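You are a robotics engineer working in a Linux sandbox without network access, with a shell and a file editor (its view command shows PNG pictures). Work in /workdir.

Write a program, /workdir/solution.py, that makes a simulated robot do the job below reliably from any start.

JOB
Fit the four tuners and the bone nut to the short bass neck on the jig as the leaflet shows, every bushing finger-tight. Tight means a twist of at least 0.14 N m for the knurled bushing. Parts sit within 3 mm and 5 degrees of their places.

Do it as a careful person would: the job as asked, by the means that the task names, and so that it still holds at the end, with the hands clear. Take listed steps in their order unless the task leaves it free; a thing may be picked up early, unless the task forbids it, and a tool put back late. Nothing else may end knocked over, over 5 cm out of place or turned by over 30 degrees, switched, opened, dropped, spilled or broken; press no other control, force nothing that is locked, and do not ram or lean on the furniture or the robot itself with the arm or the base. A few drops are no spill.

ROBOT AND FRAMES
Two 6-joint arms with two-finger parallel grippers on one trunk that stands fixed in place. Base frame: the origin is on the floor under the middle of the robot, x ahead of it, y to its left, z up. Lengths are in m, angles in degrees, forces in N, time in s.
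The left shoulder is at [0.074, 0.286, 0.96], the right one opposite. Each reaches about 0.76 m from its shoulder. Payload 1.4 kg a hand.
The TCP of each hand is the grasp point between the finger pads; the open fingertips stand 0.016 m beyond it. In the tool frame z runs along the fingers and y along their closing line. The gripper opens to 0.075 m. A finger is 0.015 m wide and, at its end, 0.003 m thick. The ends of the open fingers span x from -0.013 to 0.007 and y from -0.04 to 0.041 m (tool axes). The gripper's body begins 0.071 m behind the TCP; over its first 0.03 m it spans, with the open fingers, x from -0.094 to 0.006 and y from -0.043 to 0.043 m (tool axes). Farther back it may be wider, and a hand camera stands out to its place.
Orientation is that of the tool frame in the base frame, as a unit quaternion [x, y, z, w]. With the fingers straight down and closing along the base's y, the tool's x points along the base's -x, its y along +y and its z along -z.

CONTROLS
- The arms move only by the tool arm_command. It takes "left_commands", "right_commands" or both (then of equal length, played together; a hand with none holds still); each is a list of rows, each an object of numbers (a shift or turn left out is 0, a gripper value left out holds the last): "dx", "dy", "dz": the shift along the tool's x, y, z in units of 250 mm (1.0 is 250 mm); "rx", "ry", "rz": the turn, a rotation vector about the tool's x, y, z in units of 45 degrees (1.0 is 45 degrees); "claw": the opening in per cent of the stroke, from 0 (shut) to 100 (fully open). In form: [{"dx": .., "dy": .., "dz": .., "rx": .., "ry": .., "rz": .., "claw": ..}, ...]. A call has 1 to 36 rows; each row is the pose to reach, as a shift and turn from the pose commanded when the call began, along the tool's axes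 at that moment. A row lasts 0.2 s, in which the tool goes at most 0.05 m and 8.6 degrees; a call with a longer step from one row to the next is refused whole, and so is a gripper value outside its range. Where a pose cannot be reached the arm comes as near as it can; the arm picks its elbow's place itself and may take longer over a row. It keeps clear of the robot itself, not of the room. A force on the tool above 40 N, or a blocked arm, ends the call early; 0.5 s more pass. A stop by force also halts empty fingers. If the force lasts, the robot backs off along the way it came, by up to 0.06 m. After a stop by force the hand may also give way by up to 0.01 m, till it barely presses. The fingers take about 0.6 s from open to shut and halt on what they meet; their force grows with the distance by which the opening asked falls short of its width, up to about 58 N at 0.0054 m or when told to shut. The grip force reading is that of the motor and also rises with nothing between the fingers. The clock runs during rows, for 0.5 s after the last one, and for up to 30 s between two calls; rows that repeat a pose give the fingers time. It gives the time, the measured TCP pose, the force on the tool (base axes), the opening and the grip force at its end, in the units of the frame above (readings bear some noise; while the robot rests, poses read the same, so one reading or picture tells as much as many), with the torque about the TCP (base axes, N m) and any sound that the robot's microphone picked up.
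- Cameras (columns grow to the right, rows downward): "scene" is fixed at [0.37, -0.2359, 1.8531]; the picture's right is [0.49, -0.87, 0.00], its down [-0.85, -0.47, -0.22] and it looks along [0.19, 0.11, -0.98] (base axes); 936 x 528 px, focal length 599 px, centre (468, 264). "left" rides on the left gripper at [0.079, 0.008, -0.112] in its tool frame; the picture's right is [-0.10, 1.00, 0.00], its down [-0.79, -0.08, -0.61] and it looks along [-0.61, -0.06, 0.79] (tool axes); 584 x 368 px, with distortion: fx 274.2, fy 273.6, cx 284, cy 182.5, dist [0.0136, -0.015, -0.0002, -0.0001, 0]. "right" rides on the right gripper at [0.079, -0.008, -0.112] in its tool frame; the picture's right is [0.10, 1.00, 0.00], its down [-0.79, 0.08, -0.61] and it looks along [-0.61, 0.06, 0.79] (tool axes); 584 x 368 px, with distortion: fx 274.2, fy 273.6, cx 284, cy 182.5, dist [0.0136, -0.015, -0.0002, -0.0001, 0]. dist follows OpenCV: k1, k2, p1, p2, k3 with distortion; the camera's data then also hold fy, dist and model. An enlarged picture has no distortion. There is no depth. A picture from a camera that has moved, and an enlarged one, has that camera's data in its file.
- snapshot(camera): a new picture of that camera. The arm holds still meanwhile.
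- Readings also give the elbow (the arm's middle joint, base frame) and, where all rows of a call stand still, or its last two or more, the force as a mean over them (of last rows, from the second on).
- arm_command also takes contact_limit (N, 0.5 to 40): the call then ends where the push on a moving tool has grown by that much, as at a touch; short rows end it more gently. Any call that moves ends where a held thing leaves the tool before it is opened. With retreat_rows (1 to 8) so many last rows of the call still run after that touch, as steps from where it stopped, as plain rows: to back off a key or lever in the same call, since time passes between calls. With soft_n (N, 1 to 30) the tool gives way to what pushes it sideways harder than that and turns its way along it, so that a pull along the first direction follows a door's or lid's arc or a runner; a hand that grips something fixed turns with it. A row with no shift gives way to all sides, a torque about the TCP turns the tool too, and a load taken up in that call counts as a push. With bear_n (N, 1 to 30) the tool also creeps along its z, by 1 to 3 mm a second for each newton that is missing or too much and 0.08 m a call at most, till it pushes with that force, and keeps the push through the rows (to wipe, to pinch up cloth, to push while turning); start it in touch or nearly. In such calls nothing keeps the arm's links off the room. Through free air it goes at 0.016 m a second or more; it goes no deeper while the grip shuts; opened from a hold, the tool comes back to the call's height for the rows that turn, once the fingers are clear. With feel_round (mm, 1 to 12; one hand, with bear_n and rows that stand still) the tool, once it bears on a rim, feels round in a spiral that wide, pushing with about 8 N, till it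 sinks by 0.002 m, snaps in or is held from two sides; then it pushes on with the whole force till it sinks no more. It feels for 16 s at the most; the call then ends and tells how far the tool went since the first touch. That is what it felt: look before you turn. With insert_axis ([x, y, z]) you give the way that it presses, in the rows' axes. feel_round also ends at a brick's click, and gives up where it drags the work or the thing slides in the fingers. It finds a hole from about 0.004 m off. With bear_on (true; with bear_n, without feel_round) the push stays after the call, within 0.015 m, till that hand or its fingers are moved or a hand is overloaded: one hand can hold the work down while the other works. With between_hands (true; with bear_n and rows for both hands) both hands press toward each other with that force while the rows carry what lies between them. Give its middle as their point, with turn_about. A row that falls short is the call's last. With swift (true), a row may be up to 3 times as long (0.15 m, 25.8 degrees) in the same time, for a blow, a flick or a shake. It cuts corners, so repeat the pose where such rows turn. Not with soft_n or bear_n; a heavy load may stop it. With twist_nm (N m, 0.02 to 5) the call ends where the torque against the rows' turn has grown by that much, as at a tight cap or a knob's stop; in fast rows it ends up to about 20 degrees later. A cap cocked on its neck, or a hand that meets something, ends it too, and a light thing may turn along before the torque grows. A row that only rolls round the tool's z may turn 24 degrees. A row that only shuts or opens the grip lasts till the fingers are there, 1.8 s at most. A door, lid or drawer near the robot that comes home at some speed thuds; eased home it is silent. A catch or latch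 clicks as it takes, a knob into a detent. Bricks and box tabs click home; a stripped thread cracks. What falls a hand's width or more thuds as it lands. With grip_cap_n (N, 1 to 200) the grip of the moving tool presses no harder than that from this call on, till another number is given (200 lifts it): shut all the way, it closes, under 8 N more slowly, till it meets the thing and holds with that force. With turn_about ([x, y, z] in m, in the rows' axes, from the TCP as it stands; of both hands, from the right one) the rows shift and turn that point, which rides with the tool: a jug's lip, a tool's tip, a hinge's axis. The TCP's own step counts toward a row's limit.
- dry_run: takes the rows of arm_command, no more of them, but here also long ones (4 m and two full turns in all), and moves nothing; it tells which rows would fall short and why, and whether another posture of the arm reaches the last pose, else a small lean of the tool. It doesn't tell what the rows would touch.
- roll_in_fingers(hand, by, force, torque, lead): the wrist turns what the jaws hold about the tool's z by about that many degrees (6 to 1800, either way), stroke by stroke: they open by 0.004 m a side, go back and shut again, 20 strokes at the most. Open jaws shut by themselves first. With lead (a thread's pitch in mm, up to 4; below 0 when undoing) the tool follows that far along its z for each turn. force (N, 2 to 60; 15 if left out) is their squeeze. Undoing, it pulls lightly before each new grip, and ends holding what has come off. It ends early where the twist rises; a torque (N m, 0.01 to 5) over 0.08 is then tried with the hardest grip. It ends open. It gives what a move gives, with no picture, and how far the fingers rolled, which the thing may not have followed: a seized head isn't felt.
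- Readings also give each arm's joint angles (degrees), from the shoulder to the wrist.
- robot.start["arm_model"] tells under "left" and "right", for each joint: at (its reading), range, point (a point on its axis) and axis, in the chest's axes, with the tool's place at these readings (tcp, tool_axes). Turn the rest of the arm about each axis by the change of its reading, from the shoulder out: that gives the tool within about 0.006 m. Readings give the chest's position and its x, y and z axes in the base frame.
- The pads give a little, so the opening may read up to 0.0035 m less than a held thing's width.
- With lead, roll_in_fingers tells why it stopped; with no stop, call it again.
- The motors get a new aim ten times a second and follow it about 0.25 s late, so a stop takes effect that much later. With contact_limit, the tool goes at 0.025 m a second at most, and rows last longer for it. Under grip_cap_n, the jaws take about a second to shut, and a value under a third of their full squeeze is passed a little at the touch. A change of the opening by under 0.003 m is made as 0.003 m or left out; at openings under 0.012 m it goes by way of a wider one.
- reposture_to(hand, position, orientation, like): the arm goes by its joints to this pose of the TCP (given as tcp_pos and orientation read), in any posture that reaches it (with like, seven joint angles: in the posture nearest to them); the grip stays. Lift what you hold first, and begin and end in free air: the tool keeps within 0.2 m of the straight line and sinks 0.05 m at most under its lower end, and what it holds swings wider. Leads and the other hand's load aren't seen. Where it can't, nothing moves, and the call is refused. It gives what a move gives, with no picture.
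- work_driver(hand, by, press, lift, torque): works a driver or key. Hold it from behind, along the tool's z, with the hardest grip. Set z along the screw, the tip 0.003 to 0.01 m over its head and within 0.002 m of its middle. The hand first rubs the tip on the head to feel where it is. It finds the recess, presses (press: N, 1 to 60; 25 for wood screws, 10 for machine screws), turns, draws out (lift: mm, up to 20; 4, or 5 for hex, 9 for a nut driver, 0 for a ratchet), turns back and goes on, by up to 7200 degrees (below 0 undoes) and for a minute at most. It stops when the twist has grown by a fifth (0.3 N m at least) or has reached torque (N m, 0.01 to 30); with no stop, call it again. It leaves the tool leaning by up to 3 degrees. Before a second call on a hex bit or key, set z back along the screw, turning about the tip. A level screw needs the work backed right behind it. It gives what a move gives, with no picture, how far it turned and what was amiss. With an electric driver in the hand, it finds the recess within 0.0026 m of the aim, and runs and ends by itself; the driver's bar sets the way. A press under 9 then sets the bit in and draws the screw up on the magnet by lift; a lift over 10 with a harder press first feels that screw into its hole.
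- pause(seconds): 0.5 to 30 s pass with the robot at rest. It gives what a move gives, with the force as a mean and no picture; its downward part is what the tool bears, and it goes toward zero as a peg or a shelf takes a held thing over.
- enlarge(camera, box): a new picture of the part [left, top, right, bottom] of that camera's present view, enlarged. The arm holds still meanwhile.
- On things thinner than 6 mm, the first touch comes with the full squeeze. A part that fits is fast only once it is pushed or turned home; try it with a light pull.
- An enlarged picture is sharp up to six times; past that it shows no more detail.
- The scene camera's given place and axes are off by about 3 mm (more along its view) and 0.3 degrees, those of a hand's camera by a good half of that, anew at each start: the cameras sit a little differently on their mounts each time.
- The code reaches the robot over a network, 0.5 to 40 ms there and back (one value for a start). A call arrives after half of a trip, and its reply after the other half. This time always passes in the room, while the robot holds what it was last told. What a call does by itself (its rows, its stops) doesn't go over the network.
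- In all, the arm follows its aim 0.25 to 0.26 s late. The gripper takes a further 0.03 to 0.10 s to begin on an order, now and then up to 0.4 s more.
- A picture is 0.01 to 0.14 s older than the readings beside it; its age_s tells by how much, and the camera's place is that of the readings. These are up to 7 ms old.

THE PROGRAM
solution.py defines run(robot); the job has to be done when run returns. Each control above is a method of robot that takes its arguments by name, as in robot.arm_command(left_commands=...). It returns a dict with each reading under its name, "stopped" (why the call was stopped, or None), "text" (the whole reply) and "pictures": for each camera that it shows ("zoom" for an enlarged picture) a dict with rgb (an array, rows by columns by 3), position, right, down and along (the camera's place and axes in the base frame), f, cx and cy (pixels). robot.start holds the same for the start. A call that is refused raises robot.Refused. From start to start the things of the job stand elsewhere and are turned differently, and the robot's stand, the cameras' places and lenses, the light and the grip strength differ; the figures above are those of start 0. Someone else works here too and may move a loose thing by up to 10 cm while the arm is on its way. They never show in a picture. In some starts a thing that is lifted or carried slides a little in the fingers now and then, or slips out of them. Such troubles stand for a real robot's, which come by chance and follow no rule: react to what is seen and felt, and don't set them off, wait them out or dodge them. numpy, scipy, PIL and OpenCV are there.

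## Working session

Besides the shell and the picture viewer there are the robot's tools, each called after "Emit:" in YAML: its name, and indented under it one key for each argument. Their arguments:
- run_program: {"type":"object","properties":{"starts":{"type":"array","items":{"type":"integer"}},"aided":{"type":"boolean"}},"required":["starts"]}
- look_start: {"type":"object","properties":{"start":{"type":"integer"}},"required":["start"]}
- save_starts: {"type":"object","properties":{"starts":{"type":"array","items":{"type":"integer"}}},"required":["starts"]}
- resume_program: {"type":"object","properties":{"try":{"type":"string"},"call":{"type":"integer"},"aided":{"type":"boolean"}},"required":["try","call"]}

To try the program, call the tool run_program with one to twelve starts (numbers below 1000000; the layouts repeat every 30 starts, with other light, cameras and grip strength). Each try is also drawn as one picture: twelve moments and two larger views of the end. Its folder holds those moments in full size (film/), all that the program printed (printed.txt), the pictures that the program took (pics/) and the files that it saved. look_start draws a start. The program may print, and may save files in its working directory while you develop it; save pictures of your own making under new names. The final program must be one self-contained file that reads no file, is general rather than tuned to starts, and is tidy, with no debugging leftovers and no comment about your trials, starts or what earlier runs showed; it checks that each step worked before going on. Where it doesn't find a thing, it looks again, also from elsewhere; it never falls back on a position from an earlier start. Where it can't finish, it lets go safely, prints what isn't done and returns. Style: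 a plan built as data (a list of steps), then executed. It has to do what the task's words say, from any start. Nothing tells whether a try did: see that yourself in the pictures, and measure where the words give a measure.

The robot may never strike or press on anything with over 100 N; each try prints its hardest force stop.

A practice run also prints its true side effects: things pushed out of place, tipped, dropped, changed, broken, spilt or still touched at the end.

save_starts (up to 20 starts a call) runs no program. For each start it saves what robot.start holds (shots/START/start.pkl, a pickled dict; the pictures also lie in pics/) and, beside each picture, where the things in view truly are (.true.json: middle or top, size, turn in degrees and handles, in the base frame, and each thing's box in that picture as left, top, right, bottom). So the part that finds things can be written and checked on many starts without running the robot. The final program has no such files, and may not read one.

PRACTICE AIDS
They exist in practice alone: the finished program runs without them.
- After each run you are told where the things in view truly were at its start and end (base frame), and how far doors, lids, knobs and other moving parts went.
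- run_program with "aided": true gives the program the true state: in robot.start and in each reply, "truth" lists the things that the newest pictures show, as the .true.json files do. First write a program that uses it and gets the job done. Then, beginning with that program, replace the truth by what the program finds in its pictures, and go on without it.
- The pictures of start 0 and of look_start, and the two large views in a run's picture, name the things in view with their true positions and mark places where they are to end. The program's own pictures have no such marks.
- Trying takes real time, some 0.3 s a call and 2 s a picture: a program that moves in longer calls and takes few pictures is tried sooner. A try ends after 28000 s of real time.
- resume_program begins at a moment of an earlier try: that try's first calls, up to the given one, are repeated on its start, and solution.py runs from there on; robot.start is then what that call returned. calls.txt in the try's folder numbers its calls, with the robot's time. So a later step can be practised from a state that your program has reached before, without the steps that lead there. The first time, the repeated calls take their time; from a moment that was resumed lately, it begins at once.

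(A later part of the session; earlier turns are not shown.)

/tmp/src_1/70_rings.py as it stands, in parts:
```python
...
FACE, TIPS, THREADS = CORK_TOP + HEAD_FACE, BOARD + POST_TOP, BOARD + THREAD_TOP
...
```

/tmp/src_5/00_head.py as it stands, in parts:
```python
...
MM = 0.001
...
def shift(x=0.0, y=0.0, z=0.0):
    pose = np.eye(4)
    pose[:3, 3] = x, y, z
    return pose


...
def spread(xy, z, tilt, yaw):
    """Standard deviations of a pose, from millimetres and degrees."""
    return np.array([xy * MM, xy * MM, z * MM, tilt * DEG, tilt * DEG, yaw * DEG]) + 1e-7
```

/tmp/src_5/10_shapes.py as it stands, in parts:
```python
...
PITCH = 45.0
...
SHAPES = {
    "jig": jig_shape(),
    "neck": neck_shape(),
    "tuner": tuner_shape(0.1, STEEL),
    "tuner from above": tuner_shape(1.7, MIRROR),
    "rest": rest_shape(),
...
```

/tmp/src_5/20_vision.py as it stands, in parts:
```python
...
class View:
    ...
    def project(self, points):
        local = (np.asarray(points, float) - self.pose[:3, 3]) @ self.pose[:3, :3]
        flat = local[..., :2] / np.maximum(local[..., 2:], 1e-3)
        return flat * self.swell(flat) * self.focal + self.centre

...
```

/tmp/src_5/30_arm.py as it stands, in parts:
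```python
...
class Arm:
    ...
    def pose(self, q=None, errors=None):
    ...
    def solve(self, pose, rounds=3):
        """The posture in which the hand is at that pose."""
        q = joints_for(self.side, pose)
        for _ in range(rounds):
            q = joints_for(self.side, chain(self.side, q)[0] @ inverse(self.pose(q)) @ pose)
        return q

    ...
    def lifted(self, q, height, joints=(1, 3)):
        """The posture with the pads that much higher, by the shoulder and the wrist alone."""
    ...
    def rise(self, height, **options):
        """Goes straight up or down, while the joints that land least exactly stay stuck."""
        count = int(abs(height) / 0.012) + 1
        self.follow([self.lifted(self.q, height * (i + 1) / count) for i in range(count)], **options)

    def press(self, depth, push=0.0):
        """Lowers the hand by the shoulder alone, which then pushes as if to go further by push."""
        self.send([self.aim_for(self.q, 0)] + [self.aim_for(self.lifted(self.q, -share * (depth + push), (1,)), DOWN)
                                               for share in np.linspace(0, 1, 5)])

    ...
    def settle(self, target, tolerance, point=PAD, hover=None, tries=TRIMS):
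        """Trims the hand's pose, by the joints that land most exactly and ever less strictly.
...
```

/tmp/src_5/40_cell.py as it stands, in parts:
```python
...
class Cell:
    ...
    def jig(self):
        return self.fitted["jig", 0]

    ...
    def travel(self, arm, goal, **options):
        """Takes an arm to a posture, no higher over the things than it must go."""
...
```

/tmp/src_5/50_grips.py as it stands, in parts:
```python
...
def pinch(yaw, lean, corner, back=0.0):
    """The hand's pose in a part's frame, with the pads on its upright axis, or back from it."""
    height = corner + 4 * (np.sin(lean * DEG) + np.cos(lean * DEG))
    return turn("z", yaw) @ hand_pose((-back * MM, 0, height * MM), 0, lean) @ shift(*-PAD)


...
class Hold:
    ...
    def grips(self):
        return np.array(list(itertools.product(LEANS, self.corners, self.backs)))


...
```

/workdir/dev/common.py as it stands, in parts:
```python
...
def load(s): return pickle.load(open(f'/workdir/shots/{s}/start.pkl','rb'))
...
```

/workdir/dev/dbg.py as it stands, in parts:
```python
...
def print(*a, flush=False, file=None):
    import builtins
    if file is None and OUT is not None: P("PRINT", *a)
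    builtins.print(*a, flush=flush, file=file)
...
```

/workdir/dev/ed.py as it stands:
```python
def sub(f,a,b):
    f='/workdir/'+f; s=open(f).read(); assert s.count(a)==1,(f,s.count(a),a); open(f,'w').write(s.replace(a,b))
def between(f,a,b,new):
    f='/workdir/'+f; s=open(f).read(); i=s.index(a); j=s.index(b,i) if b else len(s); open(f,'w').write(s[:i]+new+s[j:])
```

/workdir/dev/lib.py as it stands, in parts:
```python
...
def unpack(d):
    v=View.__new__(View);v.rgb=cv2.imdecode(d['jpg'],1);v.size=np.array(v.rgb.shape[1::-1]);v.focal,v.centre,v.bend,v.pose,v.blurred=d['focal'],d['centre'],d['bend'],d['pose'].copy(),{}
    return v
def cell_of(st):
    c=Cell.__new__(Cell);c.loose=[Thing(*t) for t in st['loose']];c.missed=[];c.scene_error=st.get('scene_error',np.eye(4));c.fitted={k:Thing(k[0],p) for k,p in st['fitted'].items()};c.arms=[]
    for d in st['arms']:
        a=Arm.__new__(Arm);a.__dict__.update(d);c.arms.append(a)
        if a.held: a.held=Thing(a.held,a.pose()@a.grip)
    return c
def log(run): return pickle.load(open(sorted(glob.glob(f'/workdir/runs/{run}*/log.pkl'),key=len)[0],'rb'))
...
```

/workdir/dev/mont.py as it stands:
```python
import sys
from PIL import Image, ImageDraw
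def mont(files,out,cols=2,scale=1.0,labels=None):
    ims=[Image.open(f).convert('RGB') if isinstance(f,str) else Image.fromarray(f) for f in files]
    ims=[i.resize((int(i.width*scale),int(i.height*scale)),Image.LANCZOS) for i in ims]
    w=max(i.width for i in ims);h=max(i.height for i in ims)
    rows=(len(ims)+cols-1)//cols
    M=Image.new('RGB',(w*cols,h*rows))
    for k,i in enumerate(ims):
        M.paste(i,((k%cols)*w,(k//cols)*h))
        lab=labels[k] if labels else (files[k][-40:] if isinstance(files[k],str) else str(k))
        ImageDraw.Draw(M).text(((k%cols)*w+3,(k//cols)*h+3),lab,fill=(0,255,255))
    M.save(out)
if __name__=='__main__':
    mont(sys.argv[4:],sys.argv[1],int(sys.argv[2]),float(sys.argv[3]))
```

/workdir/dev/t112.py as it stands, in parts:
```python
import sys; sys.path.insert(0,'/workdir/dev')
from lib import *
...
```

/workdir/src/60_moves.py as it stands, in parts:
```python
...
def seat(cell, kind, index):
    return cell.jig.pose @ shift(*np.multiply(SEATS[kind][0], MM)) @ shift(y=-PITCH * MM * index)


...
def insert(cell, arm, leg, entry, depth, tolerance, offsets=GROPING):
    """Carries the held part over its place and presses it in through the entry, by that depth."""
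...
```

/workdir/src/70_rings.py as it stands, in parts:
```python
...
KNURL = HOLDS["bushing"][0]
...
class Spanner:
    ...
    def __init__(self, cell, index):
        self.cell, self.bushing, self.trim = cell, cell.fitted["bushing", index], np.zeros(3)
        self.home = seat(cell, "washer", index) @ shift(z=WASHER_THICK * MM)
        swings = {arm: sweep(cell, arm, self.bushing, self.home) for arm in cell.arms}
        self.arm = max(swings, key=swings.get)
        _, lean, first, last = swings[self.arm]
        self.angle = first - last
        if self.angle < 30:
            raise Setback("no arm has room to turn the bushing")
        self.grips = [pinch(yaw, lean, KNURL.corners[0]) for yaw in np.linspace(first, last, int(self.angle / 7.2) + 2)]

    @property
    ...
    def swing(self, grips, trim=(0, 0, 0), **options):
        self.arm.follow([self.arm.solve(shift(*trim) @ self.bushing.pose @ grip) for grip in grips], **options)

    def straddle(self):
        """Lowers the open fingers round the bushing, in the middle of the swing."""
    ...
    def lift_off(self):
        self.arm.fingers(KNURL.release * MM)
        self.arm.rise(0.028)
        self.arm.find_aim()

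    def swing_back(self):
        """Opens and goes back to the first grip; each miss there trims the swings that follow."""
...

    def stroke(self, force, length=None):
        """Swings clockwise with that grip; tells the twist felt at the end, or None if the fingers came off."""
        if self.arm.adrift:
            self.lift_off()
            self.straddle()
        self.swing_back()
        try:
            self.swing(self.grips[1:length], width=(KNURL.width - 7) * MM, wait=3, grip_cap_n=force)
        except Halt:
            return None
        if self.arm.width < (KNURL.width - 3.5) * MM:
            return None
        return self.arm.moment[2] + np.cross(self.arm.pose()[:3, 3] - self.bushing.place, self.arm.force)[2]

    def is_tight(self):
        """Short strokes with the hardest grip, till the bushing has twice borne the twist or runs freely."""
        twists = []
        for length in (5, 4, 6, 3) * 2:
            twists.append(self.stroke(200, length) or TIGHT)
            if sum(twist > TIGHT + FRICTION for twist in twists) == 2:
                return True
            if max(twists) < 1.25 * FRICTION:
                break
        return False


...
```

View /tmp/a.png

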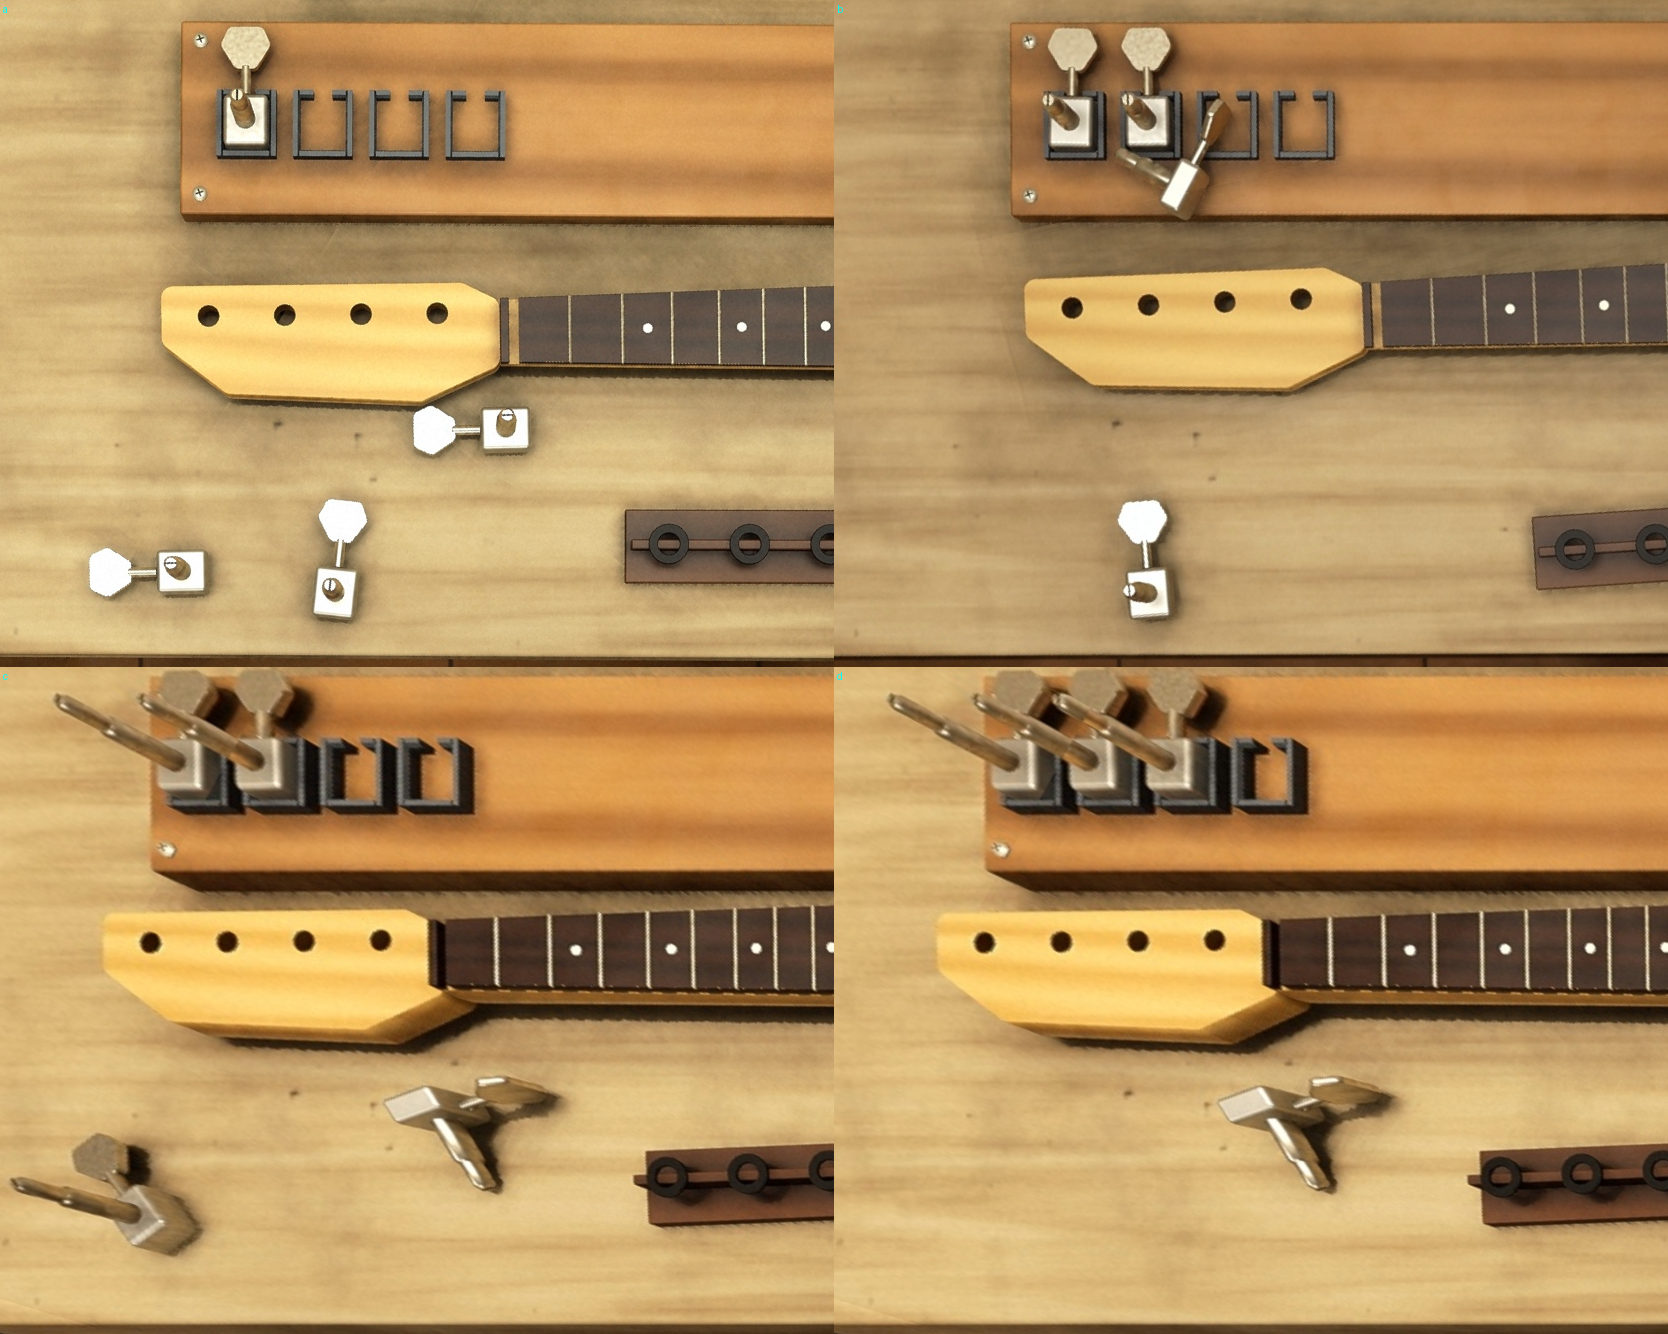

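```bash
cd /workdir; cat > dev/t116.py <<'E'
from lib import *
S=pickle.load(open('/workdir/runs/045_start158/sends.pkl','rb'))
for s in S:
    if 417<=s['n']<=430:
        print(s['n'],s['by'],'r0',s['r0'],'r1',s['r1'],'F',s['force'])
        if s['n'] in (426,424): print(s['aims'])
E
cd dev; python t116.py; sed -n 420,430p ../runs/045_start158/calls.txt | cut -c1-600; grep -h "HALT" ../runs/04[2-5]*/log.txt | wc -l;  grep  "force on the tool passed" ../runs/04[1-5]*/printed.txt | cut -c1-150
```

```text
418 ['follow', 'swing', 'swing_back'] r0 [ 13.04  72.2   39.41  26.81 125.99  35.8 ] r1 [ 13.7   73.72  36.59  28.08 126.29  36.4 ] F [-3.2, 1.1, 0.3]
420 ['follow', 'swing', 'stroke'] r0 [ 13.7   73.72  36.59  28.08 126.29  36.4 ] r1 [ -1.4   72.87  38.38  27.09  53.5  -35.2 ] F [-5.4, -0.8, 0.4]
421 ['follow', 'swing', 'swing_back'] r0 [ -1.4   72.87  38.38  27.09  53.5  -35.2 ] r1 [ 13.39  73.45  37.21  27.99 126.19  36.4 ] F [-5.0, 0.9, 0.5]
423 ['follow', 'swing', 'stroke'] r0 [ 13.39  73.45  37.21  27.99 126.19  36.4 ] r1 [ -1.39  72.28  39.6   26.22  53.59 -35.3 ] F [-6.1, -0.8, -0.5]
424 ['follow', 'swing', 'swing_back'] r0 [ -1.39  72.28  39.6   26.22  53.59 -35.3 ] r1 [ 13.56  73.26  37.76  27.67 126.21  36.5 ] F [-5.5, 1.5, 0.4]
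[[  0.02  65.73  50.97  15.1   59.13 -27.66]
 [  1.13  62.52  58.13   8.05  64.89 -21.21]
 [  2.36  60.39  62.98   3.05  71.01 -15.27]
 [  3.7   59.01  66.16  -0.3   77.38  -9.7 ]
 [  5.1   58.24  67.95  -2.22  83.91  -4.37]
 [  6.53  58.02  68.48  -2.79  90.53   0.86]
 [  7.96  61.42  66.35  -0.09  97.16   6.09]
 [  9.35  62.3   64.37   1.98 103.71  11.45]
 [ 10.67  63.82  60.97   5.49 110.08  17.07]
 [ 11.89  66.12  55.84  10.68 116.19  23.07]
 [ 12.98  69.59  48.23  18.01 121.94  29.61]
 [ 13.2   70.93  45.35  20.48 123.14  31.26]
 [ 13.93  75.4   35.74  28.8  127.22  36.84]]
426 ['follow', 'swing', 'stroke'] r0 [ 13.56  73.26  37.76  27.67 126.21  36.5 ] r1 [ -1.36  72.29  39.71  26.12  53.69 -35.4 ] F [-3.8, -0.3, -0.2]
[[ 12.99  70.21  41.17  24.14 124.2   34.07]
 [ 12.34  66.01  50.42  15.77 120.45  28.31]
 [ 11.24  62.69  57.81   8.54 114.71  21.81]
 [ 10.01  60.49  62.81   3.42 108.61  15.83]
 [  8.69  59.04  66.11  -0.04 102.26  10.23]
 [  7.29  58.21  68.01  -2.05  95.73   4.88]
 [  5.86  57.94  68.64  -2.71  89.12  -0.35]
 [  4.42  61.28  66.62  -0.11  82.48  -5.58]
 [  3.02  62.1   64.76   1.86  75.92 -10.92]
 [  1.7   63.54  61.51   5.26  69.54 -16.51]
 [  0.47  65.75  56.56  10.29  63.41 -22.47]
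 [ -0.64  69.06  49.27  17.39  57.63 -28.96]
 [ -1.6   74.47  37.61  27.68  52.31 -36.12]]
428 ['let_go', 'stand_down', 'take_stock'] r0 [ -1.21  71.88  41.31  24.62  53.59 -34.6 ] r1 [ -1.33  72.56  40.8   25.02  53.59 -34.9 ] F [-3.6, 0.6, 1.4]
429 ['fingers', 'fingers', 'let_go'] r0 [ -1.33  72.56  40.8   25.02  53.59 -34.9 ] r1 [ -1.29  72.54  40.71  24.99  53.61 -34.9 ] F [-0.1, -0.1, 0.6]
430 ['follow', 'line', 'withdraw'] r0 [ -1.29  72.54  40.71  24.99  53.61 -34.9 ] r1 [ -2.43  68.19  47.49  24.    52.11 -36.5 ] F [6.1, 1.8, -0.7]
420 665.3 s arm_command
421 670.1 s arm_command
422 670.1 s snapshot
423 676.6 s arm_command
424 681.8 s arm_command
425 681.8 s snapshot
426 688.0 s arm_command
427 689.6 s arm_command
428 690.5 s arm_command
429 692.5 s arm_command
430 694.0 s arm_command
17
../runs/045_start158/printed.txt:bushing 4 tight: the left arm was stopped: stopped in row 5 (left hand): the force on the tool passed its limit at 40
```

```bash
cd /workdir; rm -rf /tmp/src_6; cp -r src /tmp/src_6; cat dev/ed.py; cat > /tmp/e.py <<'E'
import sys; sys.path.insert(0,'/workdir/dev')
from ed import *
f='/workdir/src/70_rings.py'
sub(f,'''        self.grips = [pinch(yaw, lean, KNURL.corners[0]) for yaw in np.linspace(first, last, int(self.angle / 7.2) + 2)]
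''','''        # The more the hand leans, the less its pads reach past the knurl, so the further forward they go.
        yaws = np.linspace(first, last, int(self.angle / 7.2) + 2)
        self.grips = [pinch(yaw, lean, KNURL.corners[0], (45 - lean) / 7) for yaw in yaws]
        self.prod = pinch((first + last) / 2, min(lean, 48), 0)
''')
between(f,'    def stroke(self','    def is_tight','''    def level_neck(self):
        """Presses the head's near side down; a bushing that springs from the fingers can leave it raised."""
        spot = self.cell.jig.pose @ shift(-30 * MM, -1.5 * PITCH * MM, FACE * MM)
        self.cell.travel(self.arm, self.arm.lifted(self.arm.solve(spot @ self.prod), 0.02))
        self.arm.press(0.02, 0.035)
        self.arm.rise(0.03)

    def stroke(self, force, length=None):
        """Swings clockwise with that grip; tells the twist felt at the end, or None if the fingers came off."""
        arm, hard = self.arm, force > KNURL.force
        self.swing_back()
        if hard:
            arm.settle(self.bushing.pose @ self.grips[0], spread(1.1, 0.9, 3, 4), tries=5)
        with contextlib.suppress(Halt):
            self.swing(self.grips[1:length], (0, 0, -MM * hard), width=(KNURL.width - 7) * MM, wait=3, grip_cap_n=force)
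            if -2.5 < arm.width / MM - KNURL.width < 0.7:
                return arm.moment[2] + np.cross(arm.pose()[:3, 3] - self.bushing.place, arm.force)[2]
        self.lift_off()
        self.level_neck()
        self.straddle()
        return None

''')
sub(f,'(5, 4, 6, 3) * 2','(5, 4, 3) * 3')
E
python /tmp/e.py; sed -n 38,135p src/70_rings.py
```

```text
def sub(f,a,b):
    f='/workdir/'+f; s=open(f).read(); assert s.count(a)==1,(f,s.count(a),a); open(f,'w').write(s.replace(a,b))
def between(f,a,b,new):
    f='/workdir/'+f; s=open(f).read(); i=s.index(a); j=s.index(b,i) if b else len(s); open(f,'w').write(s[:i]+new+s[j:])
    return max(swings)


class Spanner:
    """Turns a bushing stroke by stroke, with the leaning hand swinging round the post."""

    def __init__(self, cell, index):
        self.cell, self.bushing, self.trim = cell, cell.fitted["bushing", index], np.zeros(3)
        self.home = seat(cell, "washer", index) @ shift(z=WASHER_THICK * MM)
        swings = {arm: sweep(cell, arm, self.bushing, self.home) for arm in cell.arms}
        self.arm = max(swings, key=swings.get)
        _, lean, first, last = swings[self.arm]
        self.angle = first - last
        if self.angle < 30:
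            raise Setback("no arm has room to turn the bushing")
        self.grips = [pinch(yaw, lean, KNURL.corners[0]) for yaw in np.linspace(first, last, int(self.angle / 7.2) + 2)]

    @property
    def height(self):
        """How high the bushing stands over the washer."""
        return self.bushing.place[2] - self.home[2, 3]

    def look(self):
        anchors = [thing for thing in self.cell.fitted.values() if thing is not self.bushing]
        view = self.cell.look(self.arm, anchors)
        others = anchors + hand_parts(self.arm.pose(), self.arm.width) + [GROUND]
        guesses = [Thing("bushing", shift(z=z) @ self.home) for z in np.arange(0, 0.0075, MM)]
        fits = {guess: Fit([view], [guess], others, guess.place, spread(0.6, 2, 0.3, 0), (3, 1.5)) for guess in guesses}
        best = max(fits, key=lambda guess: fits[guess].quality)
        if fits[best].quality > 0.35:
            self.bushing.pose = shift(z=best.moved(fits[best].move).place[2] - self.home[2, 3]) @ self.home

    def swing(self, grips, trim=(0, 0, 0), **options):
        self.arm.follow([self.arm.solve(shift(*trim) @ self.bushing.pose @ grip) for grip in grips], **options)

    def straddle(self):
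        """Lowers the open fingers round the bushing, in the middle of the swing."""
        arm, grip = self.arm, self.grips[len(self.grips) // 2]
        self.cell.take_turn(arm)
        self.cell.travel(arm, arm.lifted(arm.solve(self.bushing.pose @ grip), 0.028), width=KNURL.release * MM)
        self.look()
        arm.settle(shift(z=0.028) @ self.bushing.pose @ grip, spread(2.5, 10, 2, 3))
        arm.rise(apply(self.bushing.pose @ grip, PAD)[2] + 0.002 - apply(arm.pose(), PAD)[2])

    def lift_off(self):
        self.arm.fingers(KNURL.release * MM)
        self.arm.rise(0.028)
        self.arm.find_aim()

    def swing_back(self):
        """Opens and goes back to the first grip; each miss there trims the swings that follow."""
        turns = [np.linalg.norm(gap(self.bushing.pose @ grip, self.arm.pose())[3:]) for grip in self.grips]
        grips = self.grips[max(np.argmin(turns) - 1, 0)::-1]
        for _ in range(5):
            self.swing(grips, self.trim, width=KNURL.release * MM, wait=2)
            self.look()
            miss = self.arm.miss(self.bushing.pose @ self.grips[0], PAD)[0][:3]
            near = np.abs(miss).max() < 0.003
            self.trim = np.clip(self.trim + (0.4 if near else 0.8) * miss, -0.01, 0.01)
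            if near:
                return
            grips = self.grips[1:3] + self.grips[3::-1]
        raise Setback("the fingers do not get round the bushing")

    def stroke(self, force, length=None):
        """Swings clockwise with that grip; tells the twist felt at the end, or None if the fingers came off."""
        if self.arm.adrift:
            self.lift_off()
            self.straddle()
        self.swing_back()
        try:
            self.swing(self.grips[1:length], width=(KNURL.width - 7) * MM, wait=3, grip_cap_n=force)
        except Halt:
            return None
        if self.arm.width < (KNURL.width - 3.5) * MM:
            return None
        return self.arm.moment[2] + np.cross(self.arm.pose()[:3, 3] - self.bushing.place, self.arm.force)[2]

    def is_tight(self):
        """Short strokes with the hardest grip, till the bushing has twice borne the twist or runs freely."""
        twists = []
        for length in (5, 4, 6, 3) * 2:
            twists.append(self.stroke(200, length) or TIGHT)
            if sum(twist > TIGHT + FRICTION for twist in twists) == 2:
                return True
            if max(twists) < 1.25 * FRICTION:
                break
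        return False


def tighten(cell, index):
    """Runs a bushing down with long, light strokes and makes it tight with short, hard ones."""
    spanner, tight = Spanner(cell, index), False
    spanner.straddle()
    for _ in range(6 + int(3000 / spanner.angle)):
        free = spanner.stroke(KNURL.force) is not None
        spanner.bushing.pose = shift(z=-min(spanner.angle / 360 * MM, max(spanner.height, 0))) @ spanner.bushing.pose
        tight = (spanner.height < 0.3 * MM or not free) and spanner.is_tight()Traceback (most recent call last):
  File "/tmp/e.py", line 4, in <module>
    sub(f,'''        self.grips = [pinch(yaw, lean, KNURL.corners[0]) for yaw in np.linspace(first, last, int(self.angle / 7.2) + 2)]
    ~~~^^^^^^^^^^^^^^^^^^^^^^^^^^^^^^^^^^^^^^^^^^^^^^^^^^^^^^^^^^^^^^^^^^^^^^^^^^^^^^^^^^^^^^^^^^^^^^^^^^^^^^^^^^^^^^^^^^^^^^^^^^^^^^
    ''','''        # The more the hand leans, the less its pads reach past the knurl, so the further forward they go.
    ^^^^^^^^^^^^^^^^^^^^^^^^^^^^^^^^^^^^^^^^^^^^^^^^^^^^^^^^^^^^^^^^^^^^^^^^^^^^^^^^^^^^^^^^^^^^^^^^^^^^^^^^^^^^^^^^^
    ...<2 lines>...
            self.prod = pinch((first + last) / 2, min(lean, 48), 0)
            ^^^^^^^^^^^^^^^^^^^^^^^^^^^^^^^^^^^^^^^^^^^^^^^^^^^^^^^
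    ''')
    ^^^^
  File "/workdir/dev/ed.py", line 2, in sub
    f='/workdir/'+f; s=open(f).read(); assert s.count(a)==1,(f,s.count(a),a); open(f,'w').write(s.replace(a,b))
                       ~~~~^^^
FileNotFoundError: [Errno 2] No such file or directory: '/workdir//workdir/src/70_rings.py'
```

```bash
cd /workdir; sed -i "s#f='/workdir/src/70_rings.py'#f='src/70_rings.py'#" /tmp/e.py; python /tmp/e.py; cat > dev/t117.py <<'E'
from lib import *
pts=np.concatenate([s.corners for s in SHAPES['tuner']])
h=ConvexHull(pts); com=np.array([5,0,14])*MM
for eq,simp in zip(h.equations,h.simplices):
    tri=pts[simp]; p=com-eq[:3]*(eq[:3]@com+eq[3]); A=np.c_[(tri[1]-tri[0]),(tri[2]-tri[0]),eq[:3]]
    w=np.linalg.solve(A,p-tri[0]); 
    if w[0]>-0.1 and w[1]>-0.1 and w[0]+w[1]<1.1: print(eq[:3],eq[3]/MM,w[:2],(tri/MM).round(1).tolist())
E
cd dev; python t117.py; grep -h -i -A3 '"bone nut"' ../shots/0/pics/000_scene.true.json | head; python - <<'E'
import json
T=json.load(open('/workdir/shots/0/pics/000_scene.true.json'))['things']
for t in T:
    if t['name'] in('bone nut','bass tuner'): print(t)
E
```

```text
[-0.96  0.    0.28] -17.967131575102236 [0.18 0.41] [[-15.0, 10.9, 12.7], [-4.5, 0.0, 49.5], [-15.0, -10.9, 12.7]]
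[ 0.61 -0.    0.79] -42.99925457822583 [0.19 0.62] [[55.0, -9.8, 11.7], [55.0, 9.8, 11.7], [3.1, 0.0, 52.1]]
[-0.03 -0.97  0.23] -15.87507087268149 [0.12 0.28] [[-13.0, -13.0, 12.7], [-0.0, -4.5, 49.5], [44.3, -14.7, 11.7]]
[-0.03  0.97  0.23] -15.87507087268149 [0.12 0.6 ] [[44.3, 14.7, 11.7], [0.0, 4.5, 49.5], [-13.0, 13.0, 12.7]]
[ 0.  0. -1.] -0.0 [0.5  0.19] [[-13.0, 10.9, 0.0], [13.0, -10.9, 0.0], [13.0, 10.9, 0.0]]
[-0.    0.71 -0.71] -7.707463914933367 [0.47 0.22] [[-13.0, 12.9, 2.0], [13.0, 12.9, 2.0], [13.0, 10.9, 0.0]]
[ 0.   -0.71 -0.71] -7.707463914933366 [0.47 0.22] [[-13.0, -12.9, 2.0], [13.0, -12.9, 2.0], [13.0, -10.9, 0.0]]
{"time_s": 0.0, "things": [{"name": "short bass neck", "centre": [0.579, -0.139, 0.755], "size": [0.583, 0.07, 0.029], "yaw": -90.0, "tilt": 0, "foot_top_z": [0.74, 0.769], "box": [347, 182, 628, 359]}, {"name": "bone nut", "centre": [0.526, -0.572, 0.745], "size": [0.005, 0.038, 0.011], "yaw": -102.0, "tilt": 0, "foot_top_z": [0.74, 0.751], "box": [667, 403, 683, 421]}, {"name": "bass tuner", "centre": [0.454, 0.005, 0.766], "size": [0.029, 0.07, 0.052], "yaw": 114.0, "tilt": 0, "foot_top_z": [0.74, 0.792], "box": [369, 272, 388, 310]}, {"name": "washer", "centre": [0.49, -0.126, 0.756], "size": [0.024, 0.024, 0.002], "yaw": -88.0, "tilt": 0, "foot_top_z": [0.755, 0.757], "box": [442, 302, 455, 315]}, {"name": "bass tuner", "centre": [0.495, 0.109, 0.766], "size": [0.029, 0.07, 0.052], "yaw": -177.0, "tilt": 0, "foot_top_z": [0.74, 0.792], "box": [323, 233, 361, 259]}, {"name": "washer", "centre": [0.492, -0.174, 0.756], "size": [0.024, 0.024, 0.002], "yaw": -88.0, "tilt": 0, "foot_top_z": [0.755, 0.757], "box": [466, 313, 479, 326]}, {"name": "bass tuner", "centre": [0.509, 0.226, 0.766], "size": [0.029, 0.07, 0.052], "yaw": 55.0, "tilt":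 0, "foot_top_z": [0.74, 0.792], "box": [276, 198, 315, 224]}, {"name": "washer", "centre": [0.494, -0.222, 0.756], "size": [0.024, 0.024, 0.002], "yaw": -88.0, "tilt": 0, "foot_top_z": [0.755, 0.757], "box": [489, 325, 502, 338]}, {"name": "bass tuner", "centre": [0.422, -0.12, 0.766], "size": [0.029, 0.07, 0.052], "yaw": 171.0, "tilt": 0, "foot_top_z": [0.74, 0.792], "box": [409, 322, 445, 355]}, {"name": "washer", "centre": [0.496, -0.27, 0.756], "size": [0.024, 0.024, 0.002], "yaw": -88.0, "tilt": 0, "foot_top_z": [0.755, 0.757], "box": [513, 337, 526, 350]}, {"name": "knurled bushing", "centre": [0.61, -0.56, 0.744], "size": [0.021, 0.021, 0.009], "yaw": -7.0, "tilt": 0, "foot_top_z": [0.74, 0.749], "box": [681, 362, 694, 373]}, {"name": "knurled bushing", "centre": [0.426, -0.438, 0.744], "size": [0.021, 0.021, 0.009], "yaw": -102.0, "tilt": 0, "foot_top_z": [0.74, 0.749], "box": [576, 419, 589, 431]}, {"name": "knurled bushing", "centre": [0.515, -0.404, 0.744], "size": [0.021, 0.021, 0.009], "yaw": 174.0, "tilt": 0, "foot_top_z": [0.74, 0.749], "box": [582, 365, 594, 377]}, {"name": "knurled bushing", "centre": [0.585, -0.491, 0.744], "size": [0.021, 0.021, 0.009], "yaw": -39.0, "tilt": 0, "foot_top_z": [0.74, 0.749], "box": [642, 355, 654, 367]}, {"name": "washer rest", "centre": [0.494, -0.226, 0.747], "size": [0.25, 0.044, 0.015], "yaw": -88.0, "tilt": 0, "foot_top_z": [0.74, 0.755], "box": [432, 293, 563, 375]}, {"name": "valve", "centre": [0.568, -0.695, 0.793], "size": [0.032, 0.032, 0.091], "yaw": -90.0, "tilt": 0, "foot_top_z": [0.748, 0.838], "box": [742, 417, 779, 437]}]}
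{'name': 'bone nut', 'centre': [0.526, -0.572, 0.745], 'size': [0.005, 0.038, 0.011], 'yaw': -102.0, 'tilt': 0, 'foot_top_z': [0.74, 0.751], 'box': [667, 403, 683, 421]}
{'name': 'bass tuner', 'centre': [0.454, 0.005, 0.766], 'size': [0.029, 0.07, 0.052], 'yaw': 114.0, 'tilt': 0, 'foot_top_z': [0.74, 0.792], 'box': [369, 272, 388, 310]}
{'name': 'bass tuner', 'centre': [0.495, 0.109, 0.766], 'size': [0.029, 0.07, 0.052], 'yaw': -177.0, 'tilt': 0, 'foot_top_z': [0.74, 0.792], 'box': [323, 233, 361, 259]}
{'name': 'bass tuner', 'centre': [0.509, 0.226, 0.766], 'size': [0.029, 0.07, 0.052], 'yaw': 55.0, 'tilt': 0, 'foot_top_z': [0.74, 0.792], 'box': [276, 198, 315, 224]}
{'name': 'bass tuner', 'centre': [0.422, -0.12, 0.766], 'size': [0.029, 0.07, 0.052], 'yaw': 171.0, 'tilt': 0, 'foot_top_z': [0.74, 0.792], 'box': [409, 322, 445, 355]}
```

```bash
cd /workdir; cat > dev/t118.py <<'E'
from lib import *
ims=[]
for run in ('045_start153','045_start157','045_start167'):
    L=log(run)
    es=[e for e in L if e['view'] is not None and e['tag']=='look' and any(k=='nut' for k,_ in e['state']['loose'])]
    st=[e['n'] for e in L if e['tag']=='step' and 'nut' in e['step']][0]
    e=[e for e in es if e['n']>st][1]
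    c=cell_of(e.get('after',e['state'])); v=unpack(e['view']); a=[a for a in c.arms if a.name==e['arm']][0]; v.pose=a.pose()@a.mount
    p=v.project([t for t in c.loose if t.kind=='nut'][0].place).astype(int)
    ims.append(cv2.resize(v.rgb[p[1]-40:p[1]+40,p[0]-60:p[0]+60][::-1,::-1],None,fx=4,fy=4,interpolation=cv2.INTER_CUBIC))
    e=[e for e in L if e['tag']=='zoom'][-1]; v=unpack(e['view']); c=cell_of(e['state']); p=v.project(seat(c,'nut',0)[:3,3]).astype(int)
    ims.append(cv2.resize(v.rgb[p[1]-80:p[1]+80,p[0]-120:p[0]+120],None,fx=2,fy=2,interpolation=cv2.INTER_CUBIC))
mont(ims,'/tmp/a.png',2,1,list('abcdef'))
E
cd dev; python t118.py
```

```text
(no output)
```

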